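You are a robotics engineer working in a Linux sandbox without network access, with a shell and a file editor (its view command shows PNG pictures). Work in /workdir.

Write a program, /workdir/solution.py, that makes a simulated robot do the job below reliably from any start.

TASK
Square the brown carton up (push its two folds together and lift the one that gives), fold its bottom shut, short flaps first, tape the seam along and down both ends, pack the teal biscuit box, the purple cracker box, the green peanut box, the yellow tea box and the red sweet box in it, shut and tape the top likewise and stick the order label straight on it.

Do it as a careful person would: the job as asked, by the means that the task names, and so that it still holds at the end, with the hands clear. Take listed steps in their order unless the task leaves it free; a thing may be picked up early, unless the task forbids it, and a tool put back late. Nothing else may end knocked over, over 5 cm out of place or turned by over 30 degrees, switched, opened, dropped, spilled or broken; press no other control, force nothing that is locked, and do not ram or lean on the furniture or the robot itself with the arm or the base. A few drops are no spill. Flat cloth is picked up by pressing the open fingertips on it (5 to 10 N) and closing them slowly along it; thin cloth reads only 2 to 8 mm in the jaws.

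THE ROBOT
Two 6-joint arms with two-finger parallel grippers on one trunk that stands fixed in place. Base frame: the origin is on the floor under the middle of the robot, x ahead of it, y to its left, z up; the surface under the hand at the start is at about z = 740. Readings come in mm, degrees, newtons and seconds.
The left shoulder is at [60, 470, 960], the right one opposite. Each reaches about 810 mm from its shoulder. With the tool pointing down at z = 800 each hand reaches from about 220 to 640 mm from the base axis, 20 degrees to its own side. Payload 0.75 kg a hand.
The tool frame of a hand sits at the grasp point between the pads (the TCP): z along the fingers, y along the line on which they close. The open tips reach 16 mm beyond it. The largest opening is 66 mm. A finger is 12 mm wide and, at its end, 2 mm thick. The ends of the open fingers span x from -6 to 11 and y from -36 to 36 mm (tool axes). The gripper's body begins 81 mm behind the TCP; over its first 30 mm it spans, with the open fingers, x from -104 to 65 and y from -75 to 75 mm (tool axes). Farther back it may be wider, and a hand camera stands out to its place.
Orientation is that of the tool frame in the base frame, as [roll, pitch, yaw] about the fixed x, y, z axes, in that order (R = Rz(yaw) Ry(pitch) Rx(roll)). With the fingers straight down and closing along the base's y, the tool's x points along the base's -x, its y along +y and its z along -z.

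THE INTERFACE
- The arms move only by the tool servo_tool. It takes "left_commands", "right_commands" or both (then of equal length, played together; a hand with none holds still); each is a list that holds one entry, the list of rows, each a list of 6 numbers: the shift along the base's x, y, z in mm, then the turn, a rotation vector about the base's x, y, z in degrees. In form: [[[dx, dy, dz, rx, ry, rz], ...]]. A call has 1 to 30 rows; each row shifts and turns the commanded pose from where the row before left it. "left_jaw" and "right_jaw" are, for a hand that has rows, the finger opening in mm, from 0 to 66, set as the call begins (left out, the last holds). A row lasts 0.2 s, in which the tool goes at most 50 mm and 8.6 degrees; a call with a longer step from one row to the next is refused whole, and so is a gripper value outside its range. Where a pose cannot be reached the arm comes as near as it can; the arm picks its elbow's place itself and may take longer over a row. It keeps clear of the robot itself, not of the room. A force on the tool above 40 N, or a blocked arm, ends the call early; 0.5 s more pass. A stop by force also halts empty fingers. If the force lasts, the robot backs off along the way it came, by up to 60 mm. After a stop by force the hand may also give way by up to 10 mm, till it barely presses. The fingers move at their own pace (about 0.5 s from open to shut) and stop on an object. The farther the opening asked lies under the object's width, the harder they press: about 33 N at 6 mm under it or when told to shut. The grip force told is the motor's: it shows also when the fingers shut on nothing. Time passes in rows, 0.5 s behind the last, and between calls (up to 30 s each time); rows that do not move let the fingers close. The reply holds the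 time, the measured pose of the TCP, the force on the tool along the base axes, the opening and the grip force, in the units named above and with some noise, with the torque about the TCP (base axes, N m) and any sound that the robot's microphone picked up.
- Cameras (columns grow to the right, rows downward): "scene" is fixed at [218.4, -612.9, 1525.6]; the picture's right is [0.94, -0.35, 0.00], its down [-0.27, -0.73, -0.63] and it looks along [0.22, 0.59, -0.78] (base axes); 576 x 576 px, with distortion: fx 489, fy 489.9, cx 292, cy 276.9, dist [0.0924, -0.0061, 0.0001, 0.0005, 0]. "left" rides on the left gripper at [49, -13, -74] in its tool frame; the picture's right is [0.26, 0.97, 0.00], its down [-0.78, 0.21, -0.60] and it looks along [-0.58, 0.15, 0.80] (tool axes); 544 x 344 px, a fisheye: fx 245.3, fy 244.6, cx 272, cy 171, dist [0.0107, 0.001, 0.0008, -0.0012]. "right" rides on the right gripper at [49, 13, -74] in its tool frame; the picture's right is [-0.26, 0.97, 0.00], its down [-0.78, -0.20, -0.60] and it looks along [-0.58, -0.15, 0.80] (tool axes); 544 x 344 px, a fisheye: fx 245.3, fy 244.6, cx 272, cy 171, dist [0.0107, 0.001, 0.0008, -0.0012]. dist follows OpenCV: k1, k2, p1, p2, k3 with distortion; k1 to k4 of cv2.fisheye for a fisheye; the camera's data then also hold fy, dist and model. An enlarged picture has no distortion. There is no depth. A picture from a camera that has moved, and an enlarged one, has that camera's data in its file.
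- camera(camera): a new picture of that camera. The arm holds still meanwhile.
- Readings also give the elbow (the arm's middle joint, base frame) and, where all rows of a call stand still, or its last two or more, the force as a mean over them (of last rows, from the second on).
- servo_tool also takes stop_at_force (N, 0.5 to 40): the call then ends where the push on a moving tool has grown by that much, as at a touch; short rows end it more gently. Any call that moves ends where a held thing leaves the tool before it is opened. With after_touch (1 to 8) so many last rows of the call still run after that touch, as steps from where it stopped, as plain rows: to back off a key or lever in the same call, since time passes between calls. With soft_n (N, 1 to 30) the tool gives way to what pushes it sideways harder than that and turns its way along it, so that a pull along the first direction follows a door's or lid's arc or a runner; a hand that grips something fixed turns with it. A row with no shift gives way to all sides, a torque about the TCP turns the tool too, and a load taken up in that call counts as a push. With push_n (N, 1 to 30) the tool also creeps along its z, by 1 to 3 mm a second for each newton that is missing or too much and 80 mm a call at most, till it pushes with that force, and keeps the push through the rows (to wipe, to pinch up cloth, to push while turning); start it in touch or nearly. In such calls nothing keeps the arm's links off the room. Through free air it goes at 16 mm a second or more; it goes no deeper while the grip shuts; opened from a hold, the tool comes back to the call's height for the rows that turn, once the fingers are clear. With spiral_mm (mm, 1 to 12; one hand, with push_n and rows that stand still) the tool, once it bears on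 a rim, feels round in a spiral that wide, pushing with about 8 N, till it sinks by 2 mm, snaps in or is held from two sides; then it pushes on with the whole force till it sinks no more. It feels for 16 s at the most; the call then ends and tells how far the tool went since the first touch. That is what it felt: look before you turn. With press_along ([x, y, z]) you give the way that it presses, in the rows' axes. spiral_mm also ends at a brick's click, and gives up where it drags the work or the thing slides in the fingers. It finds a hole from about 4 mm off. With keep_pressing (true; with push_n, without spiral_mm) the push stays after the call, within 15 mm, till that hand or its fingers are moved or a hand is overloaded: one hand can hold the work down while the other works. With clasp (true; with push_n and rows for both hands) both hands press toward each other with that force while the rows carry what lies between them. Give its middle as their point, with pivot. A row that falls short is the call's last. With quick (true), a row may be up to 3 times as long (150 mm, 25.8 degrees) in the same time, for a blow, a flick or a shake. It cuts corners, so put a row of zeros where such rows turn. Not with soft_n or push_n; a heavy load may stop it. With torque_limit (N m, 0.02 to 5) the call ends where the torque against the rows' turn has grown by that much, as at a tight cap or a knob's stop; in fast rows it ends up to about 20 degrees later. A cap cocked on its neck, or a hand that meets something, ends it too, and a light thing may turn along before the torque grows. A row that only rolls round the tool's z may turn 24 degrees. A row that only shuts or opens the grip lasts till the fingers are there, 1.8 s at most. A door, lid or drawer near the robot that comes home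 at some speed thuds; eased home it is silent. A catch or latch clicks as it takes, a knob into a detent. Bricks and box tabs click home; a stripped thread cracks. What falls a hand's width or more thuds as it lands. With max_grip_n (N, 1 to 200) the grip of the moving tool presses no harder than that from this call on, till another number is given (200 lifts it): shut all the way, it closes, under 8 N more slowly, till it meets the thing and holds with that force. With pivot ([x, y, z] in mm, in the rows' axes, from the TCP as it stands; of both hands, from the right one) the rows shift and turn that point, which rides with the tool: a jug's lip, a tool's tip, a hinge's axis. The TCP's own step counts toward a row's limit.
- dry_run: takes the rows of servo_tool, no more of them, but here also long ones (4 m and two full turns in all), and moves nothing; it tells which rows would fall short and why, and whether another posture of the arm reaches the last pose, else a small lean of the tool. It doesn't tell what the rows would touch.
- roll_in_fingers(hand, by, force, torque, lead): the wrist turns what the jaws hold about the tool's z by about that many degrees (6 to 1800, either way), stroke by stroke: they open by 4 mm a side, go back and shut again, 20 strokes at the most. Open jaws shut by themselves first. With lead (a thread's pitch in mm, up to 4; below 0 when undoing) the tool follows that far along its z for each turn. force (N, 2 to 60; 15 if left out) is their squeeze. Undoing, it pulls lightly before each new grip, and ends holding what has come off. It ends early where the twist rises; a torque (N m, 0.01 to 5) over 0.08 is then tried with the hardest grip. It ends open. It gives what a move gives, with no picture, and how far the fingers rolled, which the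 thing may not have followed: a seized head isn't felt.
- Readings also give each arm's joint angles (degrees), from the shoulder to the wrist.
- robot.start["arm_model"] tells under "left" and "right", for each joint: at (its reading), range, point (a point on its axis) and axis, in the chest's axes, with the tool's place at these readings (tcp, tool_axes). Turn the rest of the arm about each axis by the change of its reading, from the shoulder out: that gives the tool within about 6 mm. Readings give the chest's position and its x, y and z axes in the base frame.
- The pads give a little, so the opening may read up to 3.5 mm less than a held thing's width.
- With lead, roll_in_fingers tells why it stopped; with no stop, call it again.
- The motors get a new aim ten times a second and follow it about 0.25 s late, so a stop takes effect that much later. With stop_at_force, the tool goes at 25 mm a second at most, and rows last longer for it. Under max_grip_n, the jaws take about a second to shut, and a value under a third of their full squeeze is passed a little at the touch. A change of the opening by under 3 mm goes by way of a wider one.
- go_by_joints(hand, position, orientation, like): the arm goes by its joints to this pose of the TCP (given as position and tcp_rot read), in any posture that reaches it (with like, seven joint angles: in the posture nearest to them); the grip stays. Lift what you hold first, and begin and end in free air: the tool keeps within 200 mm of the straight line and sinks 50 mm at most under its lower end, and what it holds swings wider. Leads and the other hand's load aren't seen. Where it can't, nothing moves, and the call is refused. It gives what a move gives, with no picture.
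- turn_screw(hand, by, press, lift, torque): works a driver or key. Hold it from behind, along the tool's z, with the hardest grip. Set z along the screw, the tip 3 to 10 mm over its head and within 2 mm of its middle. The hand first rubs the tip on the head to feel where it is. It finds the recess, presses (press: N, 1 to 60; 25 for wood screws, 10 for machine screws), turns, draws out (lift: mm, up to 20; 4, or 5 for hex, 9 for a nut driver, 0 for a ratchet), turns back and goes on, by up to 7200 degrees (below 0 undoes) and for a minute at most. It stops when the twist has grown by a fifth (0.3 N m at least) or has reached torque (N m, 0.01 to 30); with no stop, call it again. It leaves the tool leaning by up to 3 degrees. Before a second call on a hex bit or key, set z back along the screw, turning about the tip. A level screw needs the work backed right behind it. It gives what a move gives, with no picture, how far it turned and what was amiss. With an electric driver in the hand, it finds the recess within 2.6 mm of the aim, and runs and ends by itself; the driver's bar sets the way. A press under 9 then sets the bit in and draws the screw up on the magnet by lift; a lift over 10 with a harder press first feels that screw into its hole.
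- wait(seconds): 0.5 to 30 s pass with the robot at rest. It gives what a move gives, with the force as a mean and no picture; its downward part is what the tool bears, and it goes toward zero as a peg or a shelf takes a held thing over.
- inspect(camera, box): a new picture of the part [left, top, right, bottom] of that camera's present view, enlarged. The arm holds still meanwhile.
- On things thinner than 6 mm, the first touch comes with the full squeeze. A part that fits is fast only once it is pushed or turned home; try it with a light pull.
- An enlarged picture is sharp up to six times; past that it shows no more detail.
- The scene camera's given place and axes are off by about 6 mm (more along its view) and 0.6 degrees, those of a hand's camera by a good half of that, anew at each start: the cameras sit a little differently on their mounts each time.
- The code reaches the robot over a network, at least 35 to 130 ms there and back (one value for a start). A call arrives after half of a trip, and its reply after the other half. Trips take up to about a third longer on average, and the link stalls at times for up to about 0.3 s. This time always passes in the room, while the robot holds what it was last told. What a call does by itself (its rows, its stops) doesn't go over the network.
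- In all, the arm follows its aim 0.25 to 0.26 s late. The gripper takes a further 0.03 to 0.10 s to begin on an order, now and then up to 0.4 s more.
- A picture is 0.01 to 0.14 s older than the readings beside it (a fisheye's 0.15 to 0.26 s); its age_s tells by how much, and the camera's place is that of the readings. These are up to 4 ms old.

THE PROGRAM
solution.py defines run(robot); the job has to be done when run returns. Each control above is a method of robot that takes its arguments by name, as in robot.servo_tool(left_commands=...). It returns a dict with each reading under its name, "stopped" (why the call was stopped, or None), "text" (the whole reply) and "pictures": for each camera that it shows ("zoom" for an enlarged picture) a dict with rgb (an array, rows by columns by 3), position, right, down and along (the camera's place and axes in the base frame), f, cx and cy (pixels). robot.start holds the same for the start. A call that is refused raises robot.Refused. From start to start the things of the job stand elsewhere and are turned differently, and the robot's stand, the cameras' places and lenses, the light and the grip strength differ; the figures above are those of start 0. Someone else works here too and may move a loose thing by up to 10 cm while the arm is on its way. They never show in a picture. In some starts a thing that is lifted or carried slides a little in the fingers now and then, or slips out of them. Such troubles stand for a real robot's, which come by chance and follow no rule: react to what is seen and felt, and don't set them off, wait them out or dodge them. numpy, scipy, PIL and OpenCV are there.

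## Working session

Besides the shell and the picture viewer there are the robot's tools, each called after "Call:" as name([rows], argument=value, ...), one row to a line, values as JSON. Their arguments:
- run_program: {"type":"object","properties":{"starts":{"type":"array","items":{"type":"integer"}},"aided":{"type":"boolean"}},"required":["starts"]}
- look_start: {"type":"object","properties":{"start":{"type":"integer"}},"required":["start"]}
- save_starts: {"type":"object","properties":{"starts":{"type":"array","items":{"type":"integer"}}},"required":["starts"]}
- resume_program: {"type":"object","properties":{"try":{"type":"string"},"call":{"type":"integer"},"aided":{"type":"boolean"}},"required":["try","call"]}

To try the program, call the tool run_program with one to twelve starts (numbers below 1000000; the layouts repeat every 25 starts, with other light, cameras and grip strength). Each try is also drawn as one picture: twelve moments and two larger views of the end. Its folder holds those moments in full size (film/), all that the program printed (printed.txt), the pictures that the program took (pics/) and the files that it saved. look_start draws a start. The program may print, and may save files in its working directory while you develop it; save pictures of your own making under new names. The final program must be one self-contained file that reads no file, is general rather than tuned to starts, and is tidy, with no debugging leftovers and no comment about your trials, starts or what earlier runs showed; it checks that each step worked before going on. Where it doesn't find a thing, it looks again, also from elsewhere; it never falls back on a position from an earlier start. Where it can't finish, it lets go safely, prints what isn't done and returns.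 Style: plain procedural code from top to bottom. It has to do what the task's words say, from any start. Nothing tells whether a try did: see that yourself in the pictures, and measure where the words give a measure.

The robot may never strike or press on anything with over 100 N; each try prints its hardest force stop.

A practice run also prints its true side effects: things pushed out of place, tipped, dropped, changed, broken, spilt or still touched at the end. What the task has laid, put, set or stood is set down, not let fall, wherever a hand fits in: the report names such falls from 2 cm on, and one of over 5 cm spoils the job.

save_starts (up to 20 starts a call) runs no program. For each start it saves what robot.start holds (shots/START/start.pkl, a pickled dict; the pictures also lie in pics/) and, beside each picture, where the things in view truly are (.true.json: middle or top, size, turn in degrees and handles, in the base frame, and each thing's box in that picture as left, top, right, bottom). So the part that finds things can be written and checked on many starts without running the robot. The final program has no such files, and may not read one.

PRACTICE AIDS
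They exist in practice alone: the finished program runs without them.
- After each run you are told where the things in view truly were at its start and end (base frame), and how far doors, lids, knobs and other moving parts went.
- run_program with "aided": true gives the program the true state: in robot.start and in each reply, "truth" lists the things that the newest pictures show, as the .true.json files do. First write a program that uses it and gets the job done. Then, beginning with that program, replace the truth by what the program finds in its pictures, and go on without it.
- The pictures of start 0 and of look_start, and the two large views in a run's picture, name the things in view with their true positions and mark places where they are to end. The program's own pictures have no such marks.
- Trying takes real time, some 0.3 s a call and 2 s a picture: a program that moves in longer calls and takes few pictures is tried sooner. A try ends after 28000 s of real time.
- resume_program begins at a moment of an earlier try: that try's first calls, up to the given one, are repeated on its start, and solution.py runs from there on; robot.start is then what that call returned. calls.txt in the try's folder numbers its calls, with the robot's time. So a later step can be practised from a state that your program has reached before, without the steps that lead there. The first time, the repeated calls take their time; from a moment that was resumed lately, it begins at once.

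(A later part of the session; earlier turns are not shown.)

View /workdir/view/m.png

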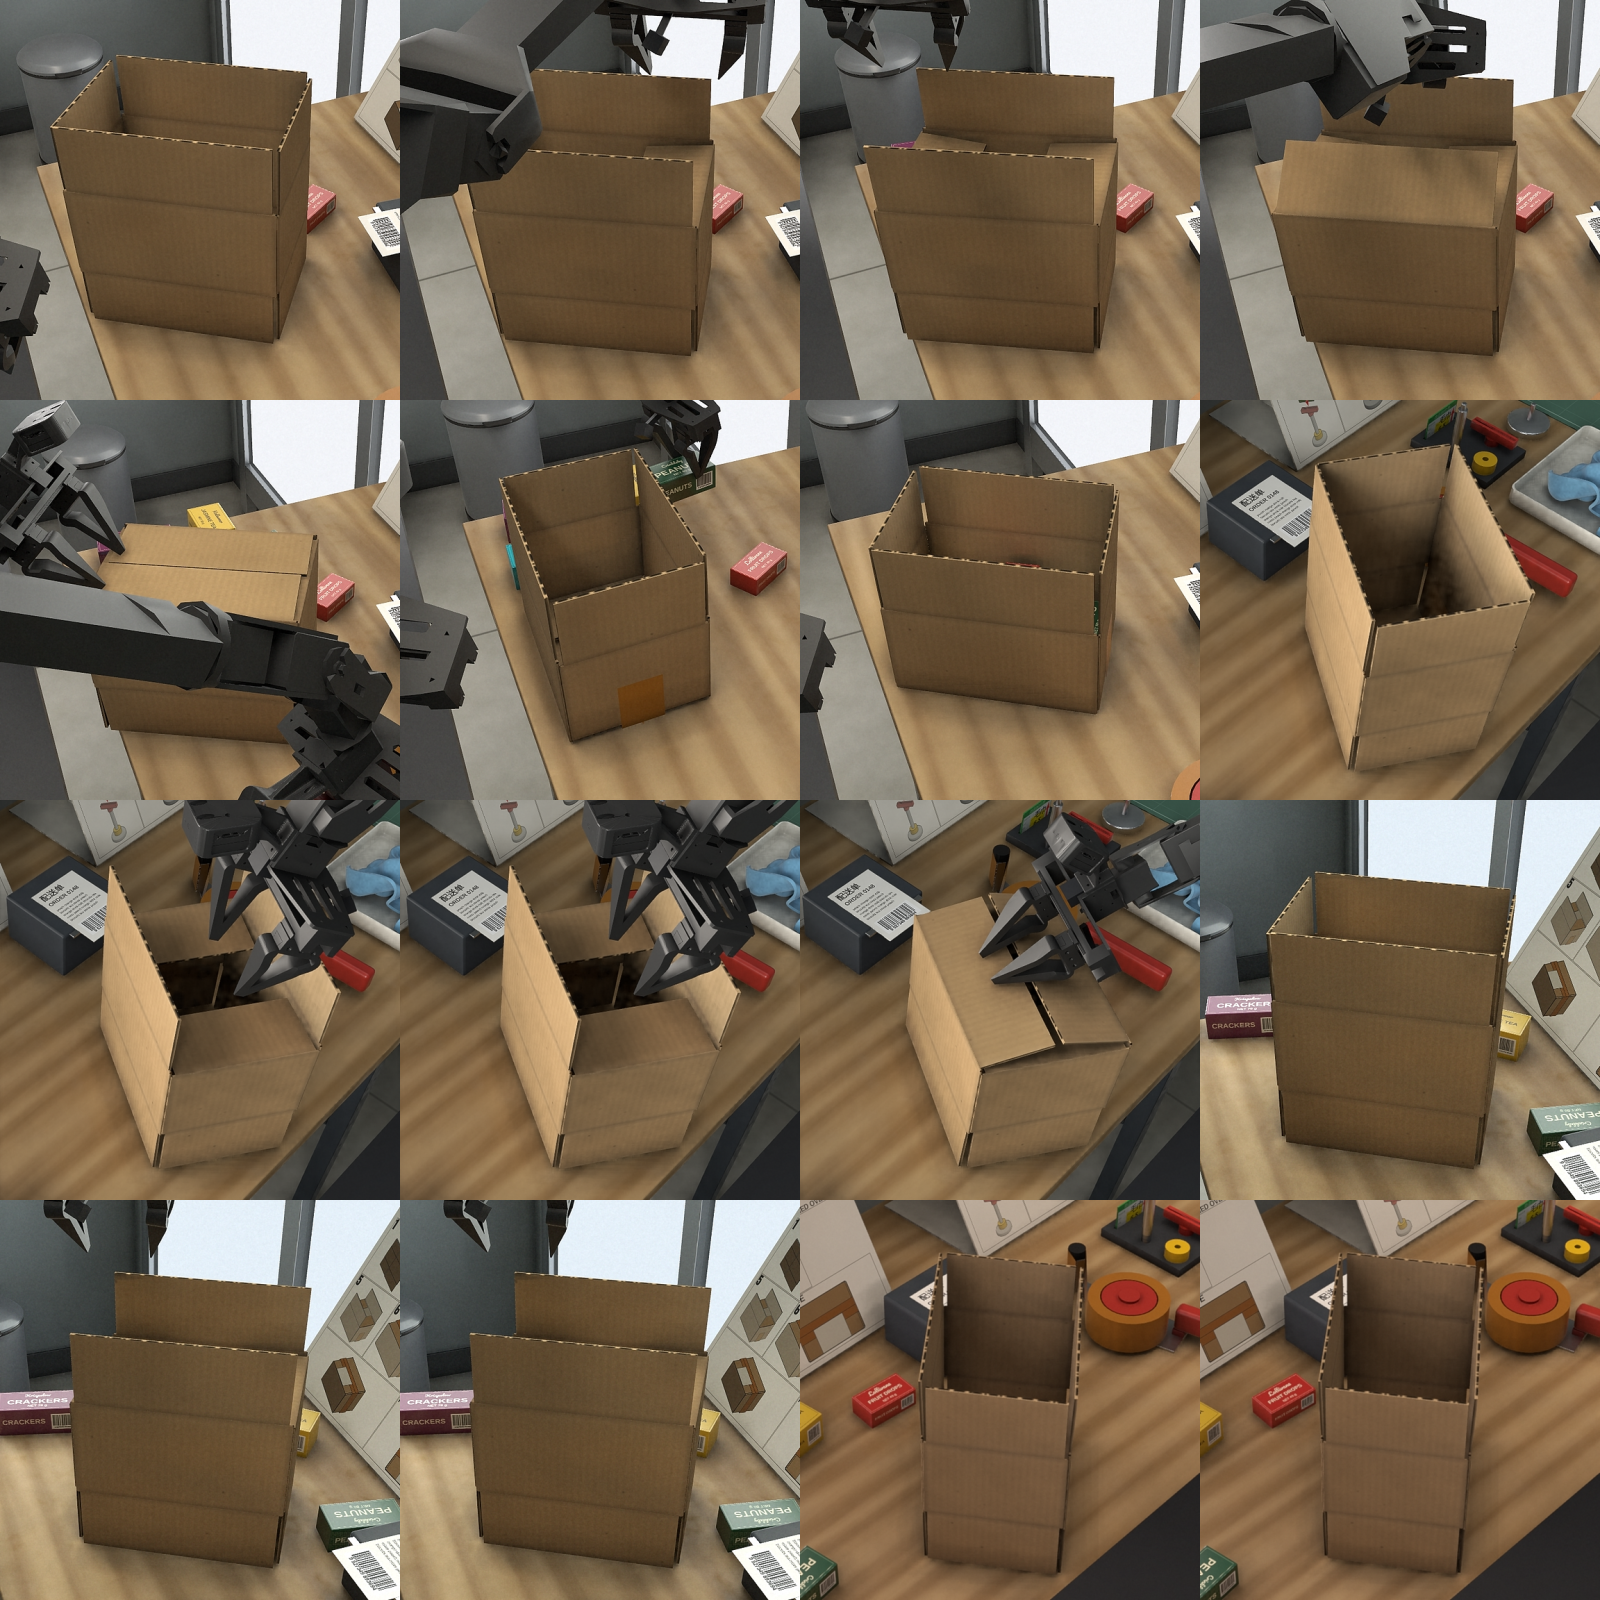

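```bash
cd /workdir; wc -l src/*.py; cat src/00_base.py src/10_robot.py
```

```text
  197 src/00_base.py
  175 src/10_robot.py
  257 src/15_room.py
  233 src/20_calib.py
   83 src/30_things.py
  250 src/40_square.py
   92 src/60_flaps.py
  126 src/70_tape.py
   76 src/75_flip.py
  233 src/80_pack.py
   79 src/85_label.py
  108 src/88_places.py
   66 src/90_run.py
 1975 total
"""Erects a carton, tapes its bottom, packs five boxes, tapes its top and labels it.

Units are mm, degrees and newtons. A pose is a 4x4 matrix in the base frame.
"""
import functools
import itertools
import math
from types import SimpleNamespace

import cv2
import numpy as np
from scipy.sparse import coo_matrix
from scipy.sparse.csgraph import connected_components, dijkstra
from scipy.spatial import cKDTree
from scipy.spatial.transform import Rotation

TABLE = 740.0
ARMS = ("left", "right")
MIRROR = {"left": -1.0, "right": 1.0}
SHOULDER = {"left": np.array([60.0, 470, 960]), "right": np.array([60.0, -470, 960])}
UPPER_ARM, FOREARM, HAND, ELBOW_OFFSET = 305.94, 300.0, 199.7, 11.31
JOINT_LOW = np.array([-175, -104, ELBOW_OFFSET, -175, -105, -175.0])
JOINT_HIGH = np.array([175, 70, 178, 175, 112, 175.0])
STIFFNESS = np.array([62, 220, 230, 60, 100, 20.0])  # N m per radian
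SAG = np.array([0, 0.15, 0.15, 0.68, 0.43, 0])  # degrees per N m of the arm's own weight
FRICTION = np.array([0.18, 0.5, 0.42, 0.25, 0.2, 0.25])  # degrees of lag
LOAD_FRICTION = np.array([0, 0.04, 0, 0, 0, 0])  # degrees of lag per N m
FINGERTIP = np.array([2.5, 0, 16])
UP = np.array([0, 0, 1.0])
PARK = np.array([5, -48, 136, 0, 72, 0.0])
EMPTY = SimpleNamespace(blocks=[], points=np.zeros((0, 3)), weight=0, centre=np.zeros(3), contact=FINGERTIP, seat=0)

S = SimpleNamespace()  # what the program knows about the robot and the things


class Trouble(Exception):
    """A step did not work out."""


# ---------------------------------------------------------------- geometry

def vec(*values):
    return np.array(values, float)


def unit(v):
    v = np.asarray(v, float)
    return v / np.linalg.norm(v, axis=-1, keepdims=True)


def norm(v):
    return np.linalg.norm(v, axis=-1)


def sin(angle):
    return math.sin(math.radians(angle))


def cos(angle):
    return math.cos(math.radians(angle))


def wrap(angle, period=360):
    return (angle + period / 2) % period - period / 2


def heading(v):
    return math.degrees(math.atan2(v[1], v[0]))


def rx(a):
    return np.array([[1, 0, 0], [0, cos(a), -sin(a)], [0, sin(a), cos(a)]])


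def ry(a):
    return np.array([[cos(a), 0, sin(a)], [0, 1, 0], [-sin(a), 0, cos(a)]])


def rz(a):
    return np.array([[cos(a), -sin(a), 0], [sin(a), cos(a), 0], [0, 0, 1]])


def rotation(rotvec):
    return cv2.Rodrigues(np.radians(np.asarray(rotvec, float)))[0]


def rotvec(R):
    return Rotation.from_matrix(R).as_rotvec(degrees=True)


def pose(p=(0, 0, 0), R=np.eye(3)):
    T = np.eye(4)
    T[:3, :3], T[:3, 3] = R, p
    return T


def inverse(T):
    return pose(-T[:3, :3].T @ T[:3, 3], T[:3, :3].T)


def apply(T, points):
    return np.asarray(points, float) @ T[:3, :3].T + T[:3, 3]


def shifted(T, v):
    return pose(T[:3, 3] + v, T[:3, :3])


def about(point, R):
    """The turn R about a point."""
    return pose(point - R @ np.asarray(point, float), R)


def frame(z, y):
    x = unit(np.cross(y, z))
    return np.column_stack([x, np.cross(unit(z), x), unit(z)])


def difference(T0, T1):
    return np.r_[T1[:3, 3] - T0[:3, 3], rotvec(T1[:3, :3] @ T0[:3, :3].T)]


def stepped(T, step):
    return pose(T[:3, 3] + step[:3], rotation(step[3:]) @ T[:3, :3])


def aim(towards, tilt, roll=0):
    """Fingers leaning by tilt from straight down; at roll 0 they close level, camera underneath."""
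    return rz(towards) @ ry(-tilt) @ np.diag([-1.0, 1, -1]) @ rz(roll)


def tip(point, R, local=FINGERTIP):
    """The tool pose that has the middle between the fingertips, or another point of the hand, at this point."""
    return pose(point - R @ local, R)


# ---------------------------------------------------------------- kinematics

def chain(arm, q):
    """The tool pose, and a point on each joint's axis with that axis."""
    s = MIRROR[arm]
    R1 = rz(s * q[0])
    R2 = R1 @ ry(q[1])
    R3 = R2 @ ry(q[2])
    R4 = R3 @ rz(s * q[3])
    R6 = R4 @ ry(q[4]) @ rz(s * q[5])
    elbow = SHOULDER[arm] + R2 @ vec(60, 0, 300)
    wrist = elbow + R3[:, 2] * FOREARM
    points = np.array([SHOULDER[arm], SHOULDER[arm], elbow, wrist, wrist, wrist])
    axes = np.array([s * UP, R1[:, 1], R1[:, 1], s * R3[:, 2], R4[:, 1], s * R6[:, 2]])
    return pose(wrist + R6[:, 2] * HAND, R6), points, axes


def forward(arm, q):
    return chain(arm, q)[0]


def solutions(arm, T):
    """The joint angles for a tool pose, with the wrist bent either way."""
    s = MIRROR[arm]
    w = T[:3, 3] - T[:3, 2] * HAND - SHOULDER[arm]
    c = (w @ w - UPPER_ARM ** 2 - FOREARM ** 2) / (2 * UPPER_ARM * FOREARM)
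    if abs(c) > 1:
        return []
    bend = math.degrees(math.acos(c))
    lean = heading((w[2], math.hypot(w[0], w[1]))) - heading((UPPER_ARM + FOREARM * c, FOREARM * sin(bend)))
    M = (rz(heading(w)) @ ry(lean + bend)).T @ T[:3, :3]
    q4, q6 = heading(M[:, 2]), heading((-M[2, 0], M[2, 1]))
    q5 = math.degrees(math.acos(min(1, max(-1, M[2, 2]))))
    base = (s * heading(w), lean - ELBOW_OFFSET, bend + ELBOW_OFFSET)
    return [vec(*base, s * q4, q5, s * q6), vec(*base, s * wrap(q4 + 180), -q5, s * wrap(q6 + 180))]


def nearest(arm, T, q):
    """The joint angles for a tool pose that follow on from q, or None."""
    options = [q + wrap(k - q) for k in solutions(arm, T)]
    return min(options, key=lambda k: np.abs(k - q).sum(), default=None)


def margin(q):
    """How far the joints are from their limits."""
    return min((q - JOINT_LOW).min(), (JOINT_HIGH - q).min())


def torques(arm, q, force, local):
    """The joint torques (N m) with which a point of the hand presses with this force."""
    T, points, axes = chain(arm, q)
    return (np.cross(apply(T, local) - points, force) * axes).sum(1) / 1000


def weight_torques(arm, q):
    T, points, axes = chain(arm, q)
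    shoulder, elbow, wrist = points[1:4]
    masses = ((7.8, shoulder + 0.7 * (elbow - shoulder), 2), (7.4, elbow + 0.55 * (wrist - elbow), 3),
              (7.6, apply(T, (-7, 0, -104)), 6))
    return sum((np.cross(at - points, UP * newtons) * axes).sum(1) * (np.arange(6) < joints)
               for newtons, at, joints in masses) / 1000


# ---------------------------------------------------------------- moving the soft arms

def call(name, **arguments):
    reply = getattr(S.robot, name)(**arguments)
    if "left_position" in reply:
        S.reading = reply
    return reply


def read_pose(arm):
    R = Rotation.from_euler("xyz", S.reading[arm + "_tcp_rot"], degrees=True).as_matrix()
    return pose(S.reading[arm + "_position"], R)


def read_joints(arm):
    return np.delete(np.array(S.reading[arm + "_joint angles"], float), 2)


def where(arm):
    """Where the tool truly is."""
    q = read_joints(arm)
    return forward(arm, q + S.offset[arm]) @ inverse(forward(arm, q)) @ read_pose(arm)


def goal(arm):
    """Where the tool was last sent, without the lead that makes it press."""
    return forward(arm, S.q[arm])


def opening(arm):
    return S.reading[arm + "_gripper_width"]


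def felt(arm):
    return np.array(S.reading[arm + "_contact_force"], float)


def restart_from_reading(arm):
    S.command[arm] = read_pose(arm)
    S.q[arm] = read_joints(arm) + S.offset[arm]
    S.force[arm] = np.zeros(3)
    S.trim[arm] = np.zeros(6)


def by_joints(arm, command, q):
    """Sets the command outright; the arm goes there by its joints. Only in free air."""
    S.command[arm], S.q[arm], S.force[arm], S.trim[arm] = command, q, np.zeros(3), np.zeros(6)
    reply = call("go_by_joints", hand=arm, position=command[:3, 3].tolist(), like=np.insert(q - S.offset[arm], 2, 0).tolist(),
                 orientation=Rotation.from_matrix(command[:3, :3]).as_euler("xyz", degrees=True).tolist())
    if reply["stopped"]:
        restart_from_reading(arm)
        raise Trouble(f"the {arm} arm was stopped: {reply['stopped']}")


def take_over(robot):
    """Sets both arms' commands to known poses."""
    S.robot, S.reading = robot, robot.start
    S.offset, S.mount, S.trim, S.slack = ({arm: np.zeros(6) for arm in ARMS} for _ in range(4))
    S.load = dict.fromkeys(ARMS, EMPTY)
    S.command, S.q, S.force = {}, {}, {}
    S.scene_error, S.room = np.zeros(6), furniture()
    S.boxes, S.sizes, S.packed = {}, dict(BOXES), []
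    for arm in ARMS:
        restart_from_reading(arm)
    for arm in ARMS:
        by_joints(arm, S.command[arm], S.q[arm])


def pressing(target, force):
    """A waypoint at which the hand presses on the work with this force."""
    return target, np.asarray(force, float)


def spell_out(starts, paths, speed, turn):
    """Rows of (joint angles, force) for each arm. Poses are joined by straight lines, joint angles evenly."""
    rows = {arm: [starts[arm]] for arm in paths}
    for k in range(max(map(len, paths.values()))):
        legs, count = {}, 1
        for arm, path in paths.items():
            point = path[min(k, len(path) - 1)]
            target, force = point if isinstance(point, tuple) else (point, np.zeros(3))
            q0, force0 = rows[arm][-1]
            T0 = forward(arm, q0)
            if target.ndim == 1:
                way = [forward(arm, q0 + (target - q0) * t) for t in np.linspace(0, 1, 9)]
                steps = 8 * np.array([difference(a, b) for a, b in zip(way, way[1:])])
                size = max(norm(steps[:, :3]).max() / speed, norm(steps[:, 3:]).max() / turn,
                           np.abs(target - q0).max() / (1.5 * turn))
                step = target - q0
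            else:
                step = difference(T0, target)
                size = max(norm(step[:3]) / speed, norm(step[3:]) / turn)
            count = max(count, math.ceil(size - 1e-6), math.ceil(norm(force - force0) / 6))
            legs[arm] = target.ndim, q0, T0, step, force0, force
        for arm, (kind, q0, T0, step, force0, force) in legs.items():
            for t in np.arange(1, count + 1) / count:
                q = q0 + step * t if kind == 1 else nearest(arm, stepped(T0, step * t), rows[arm][-1][0])
                if q is None:
                    raise Trouble(f"the {arm} arm does not reach")
                rows[arm].append((q, force0 + (force - force0) * t))
    return rows


def servo_pose(arm, q, force, slack, trim):
    """The command that brings the arm to q against its weight, its friction and the work."""
    load = S.load[arm]
    weight = weight_torques(arm, q)
    work = torques(arm, q, force, load.contact) + torques(arm, q, UP * load.weight, load.centre)
    lead = SAG * weight + np.degrees(work / STIFFNESS) + (FRICTION + LOAD_FRICTION * np.abs(weight)) * slack
    return forward(arm, q - S.offset[arm] + trim + lead)


def move(left=None, right=None, speed=36, turn=7, jaws=None, hold=0, **limits):
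    """Runs the arms through their waypoints together. Tells why it was stopped, if it was."""
    paths = {arm: path if isinstance(path, list) else [path]
             for arm, path in zip(ARMS, (left, right)) if path is not None}
    rows = spell_out({arm: (S.q[arm], S.force[arm]) for arm in paths}, paths, speed, turn)
    plan, last = [], {arm: (S.command[arm], S.slack[arm], S.trim[arm]) for arm in paths}
    for k in range(1, len(next(iter(rows.values())))):
        now = {}
        for arm in paths:
            q, force = rows[arm][k]
            change = q - rows[arm][k - 1][0]
            slack = np.clip(last[arm][1] + change / 0.25, -1, 1)
            trim = last[arm][2] * np.exp(-np.abs(change) / 15)
            now[arm] = servo_pose(arm, q, force, slack, trim), slack, trim
        steps = {arm: difference(last[arm][0], now[arm][0]) for arm in paths}
        parts = max(1, *(math.ceil(max(norm(s[:3]) / 49, norm(s[3:]) / 8.5)) for s in steps.values()))
        plan += [{arm: (steps[arm] / parts, *now[arm], *rows[arm][k]) for arm in paths}] * parts
        last = now
    plan += [{arm: (np.zeros(6), *plan[-1][arm][1:]) for arm in paths}] * hold
    for first in range(0, len(plan), 30):
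        batch = plan[first:first + 30]
        arguments = {arm + "_commands": [[row[arm][0].tolist() for row in batch]] for arm in paths}
        arguments.update({arm + "_jaw": float(width) for arm, width in (jaws or {}).items()})
        for arm in paths:
            for row in batch:
                S.command[arm] = stepped(S.command[arm], row[arm][0])
            S.slack[arm], S.trim[arm], S.q[arm], S.force[arm] = batch[-1][arm][2:]
        reply = call("servo_tool", **arguments, **limits)
        if reply["stopped"] or "out of reach" in reply["text"]:
            for arm in paths:
                restart_from_reading(arm)
            return reply["stopped"] or "out of reach"
    return None


def go(arm, path, jaw=None, **options):
    return move(**{arm: path}, jaws=None if jaw is None else {arm: jaw}, **options)


def settle(*arms, within=2.0):
    """Trims the commands till the hands, in free air, truly are where they were sent."""
    for _ in range(3):
        off = [arm for arm in arms if norm(where(arm)[:3, 3] - goal(arm)[:3, 3]) > within]
        if not off:
            return
        for arm in off:
            reached = nearest(arm, where(arm), S.q[arm])
            error = S.q[arm] - (read_joints(arm) + S.offset[arm] if reached is None or abs(reached[4]) < 15 else reached)
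            error[np.abs(error) < (0.08, 0.08, 0.1, 0.25, 0.25, 0.4)] = 0
            reverses = error * S.slack[arm] < 0
            S.trim[arm] = S.trim[arm] + error * np.where(reverses, 0.5, 1)
            S.slack[arm] = np.where(error == 0, S.slack[arm], np.sign(error))
        move(**{arm: pressing(S.q[arm], S.force[arm]) for arm in off})


def posture(arm, T):
    """The joint angles for a tool pose that keep farthest from the limits."""
    options = sorted(solutions(arm, T), key=lambda q: abs(q[3]) + 0.5 * abs(q[5]) + 1000 * (margin(q) < 2))
    if not options or margin(options[0]) < 2:
        raise Trouble(f"the {arm} arm does not reach")
    return options[0]
```

```bash
cd /workdir; cat src/15_room.py
```

```text
# ---------------------------------------------------------------- keeping clear of things

def block(T, size):
    return SimpleNamespace(pose=T, half=vec(*size) / 2)


def between(low, high):
    return block(pose((vec(*low) + high) / 2), vec(*high) - low)


def placed(T, blocks):
    return [block(T @ b.pose, 2 * b.half) for b in blocks]


def surface(blocks, step=17):
    """Points all over the blocks."""
    points = [np.zeros((0, 3))]
    for b in blocks:
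        grid = np.array(list(itertools.product(*(np.linspace(-1, 1, math.ceil(2 * h / step) + 1) for h in b.half))))
        points.append(apply(b.pose, grid[(np.abs(grid) == 1).any(1)] * b.half))
    return np.vstack(points)


def furniture():
    poster = pose((810, 0, 850), frame((-0.87, 0, 0.49), (0, 1, 0)))
    return {"table": [between((255, -1500, TABLE - 100), (1000, 1500, TABLE))],
            "bench": [between((-300, -900, 0), (172, 900, 832))],
            "poster": placed(poster, [between((-130, -1500, -100), (260, 1500, 0))])}


def hand_blocks(arm):
    """The gripper's body with both cameras and the wrist, in the tool frame."""
    return [between((-23, -75, -99), (19, 75, -75)), between((-40, -22, -135), (28, 22, -95)),
            block(pose((-90, 0, -116), ry(24)), (48, 50, 26)), between((-70, -12, -135), (-40, 12, -112)),
            block(pose((40, 13 * MIRROR[arm], -83)), (46, 22, 20)), between((-34, -34, -222), (34, 34, -135))]


@functools.cache
def hand_points(arm, jaw):
    fingers = [(x, side * (jaw / 2 + y), 16 - back) for back in range(0, 90, 8) for side in (-1, 1)
               for x in (-3 - min(0.38 * back, 26), 8 + min(0.27 * back, 18))
               for y in (0.07 * back, 2 + min(0.42 * back, 22))]
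    return np.vstack([fingers, surface(hand_blocks(arm))])


def arm_blocks(arm, q, jaw):
    """The whole arm with its load, in the base frame."""
    T, joints, axes = chain(arm, q)
    links = [block(pose((a + b) / 2, frame(b - a, axes[1])), (width, width, norm(b - a) + 40))
             for a, b, width in ((joints[1], joints[2], 90), (joints[2], joints[3], 60))]
    fingers = [between((-6 - x, -jaw / 2 - y, z - 30), (10 + x, jaw / 2 + y, z))
               for x, y, z in ((6, 10, 16), (16, 20, -14), (20, 24, -44))]
    return links + placed(T, hand_blocks(arm) + fingers + S.load[arm].blocks)


def stacked(blocks):
    poses = np.array([b.pose for b in blocks])
    return poses[:, :3, :3], np.einsum("bji,bj->bi", poses[:, :3, :3], poses[:, :3, 3]), np.array([b.half for b in blocks])


def obstacles(arm, ignore=()):
    other = ARMS[arm == "left"]
    room = {**S.room, other: arm_blocks(other, S.q[other], opening(other))}
    return stacked([b for name, blocks in room.items() if name not in ignore for b in blocks])


def distances(points, stack):
    """For each of the stacked blocks the distance of the nearest point; negative inside."""
    axes, centres, half = stack
    out = np.abs(points @ axes - centres[:, None]) - half[:, None]
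    return (norm(np.maximum(out, 0)) + np.minimum(out.max(-1), 0)).min(1)


def free_round(name, blocks):
    """How far a thing would be from the others if it took up these blocks."""
    others = [b for thing, parts in S.room.items() if thing not in (name, "table") for b in parts]
    return distances(surface(blocks, 25), stacked(others)).min()


def clearance(arm, q, stack, jaw, load=EMPTY):
    T, joints, _ = chain(arm, q)
    points = apply(T, np.vstack([hand_points(arm, round(jaw)), load.points]))
    near = distances(points[::12], stack) < 110
    hand = distances(points, [part[near] for part in stack]).min(initial=60)
    return min(hand, distances(np.linspace(joints[2], joints[3], 8), stack).min() - 32)


def follow(arm, q, way):
    """The joint angles along straight lines through the poses, or None where the arm cannot do that smoothly."""
    path = [q]
    for start, end in zip(way, way[1:]):
        step = difference(start, end)
        count = math.ceil(max(norm(step[:3]) / 25, norm(step[3:]) / 8, 1))
        for t in np.arange(1, count + 1) / count:
            path.append(nearest(arm, stepped(start, step * t), path[-1]))
            if path[-1] is None or np.abs(path[-1] - path[-2]).max() > 30:
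                return None
    return path


def ease(path):
    """How far, in degrees, a path keeps from the joints' limits, the straight elbow and the straight wrist."""
    path = np.array(path)
    return min(margin(path), path[:, 2].min() - ELBOW_OFFSET - 12, 2 * np.abs(path[:, 4]).min() - 10)


def choose(arm, options, jaw, ignore=(), load=EMPTY, least=3):
    """The best of several options, each with a way of poses and a cost; None if the arm can follow none of them.

    The option is given its first and last joint angles and a score.
    """
    stack, paths, best = obstacles(arm, ignore), [], None
    for option in options:
        for q in solutions(arm, option.way[0]):
            path = follow(arm, q, option.way) if ease([q]) > 4 else None
            if path and ease(path) > 4:
                paths.append((min(ease(path), 14) - 0.02 * (abs(q[3]) + abs(q[5]) / 2) - option.cost, path, option))
    for merit, path, option in sorted(paths, key=lambda entry: -entry[0]):
        if best and merit + 16 <= best.score:
            break
        room = 16
        for q in path[::-1]:
            room = min(room, clearance(arm, q, stack, jaw, load)) if room >= least else room
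        if room >= least and (not best or merit + room > best.score):
            best = SimpleNamespace(**vars(option), first=path[0], last=path[-1], score=merit + room)
    return best


def option(way, cost=0.0, **more):
    return SimpleNamespace(way=way, cost=cost, **more)


def route(arm, target, jaw):
    """Joint angles to go through on the way to the target: the shortest clear way over a few likely postures."""
    stack, load, start = obstacles(arm), S.load[arm], S.q[arm]
    ends = [(forward(arm, q)[:3, 3], clearance(arm, q, stack, jaw, load)) for q in (start, target)]

    def clear(q):
        T = forward(arm, q)
        wanted = min(26, *(room - 3 + 0.12 * norm(T[:3, 3] - at) for at, room in ends))
        return seated(T, load) and clearance(arm, q, stack, jaw, load) > wanted

    def length(a, b):
        return max(norm(forward(arm, a)[:3, 3] - forward(arm, b)[:3, 3]), 3.5 * np.abs(a - b).max())

    nodes, random = [start, target], np.random.default_rng(0)
    for q in (start, target):
        T = forward(arm, q)
        ways_out = [UP * 40, UP * 90, UP * 170, UP * 260, -T[:3, 2] * 50, UP * 80 - T[:3, 2] * 100]
        nodes += [nearest(arm, shifted(T, out), q) for out in ways_out]
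    for _ in range(70):
        nodes.append(start + (target - start) * random.random() + random.normal((0, -20, 0, 0, 0, 0), (22, 20, 22, 30, 30, 30)))
    nodes = nodes[:2] + [q for q in nodes[2:] + [PARK] if q is not None and ease([q]) > 4 and abs(q[4]) > 20 and clear(q)]
    costs = np.array([[length(a, b) + 40 + 200 * (a[4] * b[4] < 0) for b in nodes] for a in nodes])
    proven = set()
    while True:
        before = dijkstra(costs, indices=1, return_predecessors=True)[1]
        if before[0] < 0:
            raise Trouble(f"the {arm} arm finds no clear way")
        path = [0]
        while path[-1] != 1:
            path.append(before[path[-1]])
        for i, j in zip(path, path[1:]):
            steps = np.linspace(nodes[i], nodes[j], math.ceil(costs[i, j] / 18) + 1)[1:-1]
            if (i, j) not in proven and not all(map(clear, random.permutation(steps))):
                costs[i, j] = costs[j, i] = np.inf
                break
            proven.add((i, j))
        else:
            return [nodes[i] for i in path[1:]]


def run_way(arm, path, jaw=None, **options):
    """Like go, for a way on which nothing should stop the hand."""
    reason = go(arm, path, jaw, **options)
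    if reason:
        raise Trouble(f"the {arm} arm was stopped: {reason}")


def both(left, right, **options):
    reason = move(left, right, **options)
    if reason:
        raise Trouble(f"the arms were stopped: {reason}")


def travel(arm, target, jaw=None, speed=38):
    """Takes the arm through free air to these joint angles. Through the straight wrist it has to go by its joints."""
    way = [S.q[arm]]
    for q in route(arm, target, max(opening(arm), jaw or 0)):
        last = way[-1]
        if last[4] * q[4] < 0:
            shares = sorted(np.clip((vec(-14, 14) - last[4]) / (q[4] - last[4]), 0, 1))
            before, after = (last + (q - last) * share for share in shares)
            run_way(arm, way[1:] + [before], jaw, speed=speed, turn=speed / 5)
            by_joints(arm, servo_pose(arm, after, np.zeros(3), 0, 0), after)
            way = [after]
        way.append(q)
    run_way(arm, way[1:], jaw, speed=speed, turn=speed / 5)


def hidden(eye, points, blocks, short=4):
    """Which of the points one of the blocks hides from the eye."""
    axes, centres, half = stacked(blocks)
    start, length = (eye @ axes - centres)[:, None], norm(points - eye)
    along = unit(points - eye) @ axes + 1e-9
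    middle, spread = -start / along, half[:, None] / np.abs(along)
    enter, leave = (middle - spread).max(-1), (middle + spread).min(-1)
    return ((enter < leave) & (leave > 0) & (enter < length - short)).any(0)


def choose_parking(eye, middle):
    """Each arm is to fold up where it hides least of the table round this y from the fixed camera."""
    work = np.array(list(itertools.product(range(270, 660, 40), middle + np.arange(-420, 341, 40), (760, 930))), float)
    postures = [PARK + (turn, 0, 0, 0, 0, 0) for turn in (0, 20, -20, 40, -40, 55, -60, 70, 85)]
    S.parking = {arm: min(postures, key=lambda q: hidden(eye, work, arm_blocks(arm, q, 66)).sum() + abs(q[0] - PARK[0]) / 10)
                 for arm in ARMS}


def parked(arm):
    return np.abs(S.q[arm] - S.parking[arm]).max() < 1


def park(*arms):
    for arm in arms:
        if not parked(arm):
            travel(arm, S.parking[arm])


def withdraw(*arms):
    """After a mishap the hands stop pressing, rise clear of what they touch, and park."""
    for arm in arms:
        if not parked(arm):
            here = where(arm)
            ways = [[here, shifted(here, UP * up - here[:3, 2] * back)] for up, back in ((50, 10), (30, 40), (0, 50), (20, 0))]
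            paths = filter(None, (follow(arm, S.q[arm], way) for way in ways))
            go(arm, next((path for path in paths if margin(path) > 0), [S.q[arm]]), speed=12)
    park(*arms)


def approach(arm, options, jaw, what, ignore=(), least=3):
    """Takes the arm to the beginning of the best option and returns that."""
    best = choose(arm, options, jaw, ignore, S.load[arm], least)
    if not best:
        raise Trouble(f"the {arm} hand cannot get at {what}")
    travel(arm, best.first, None if S.load[arm].blocks else jaw)
    return best


def load_of(blocks, weight, centre, contact=FINGERTIP, seat=0):
    """What a hand carries, in its tool frame. With seat (1 or -1) its weight has to turn it that way round y."""
    return SimpleNamespace(blocks=blocks, points=surface(blocks, 22), weight=weight, centre=centre, contact=contact, seat=seat)


def seated(T, load):
    return load.seat * np.cross(T[:3, :3] @ load.centre, -UP * load.weight) @ T[:3, 1] > -90
```

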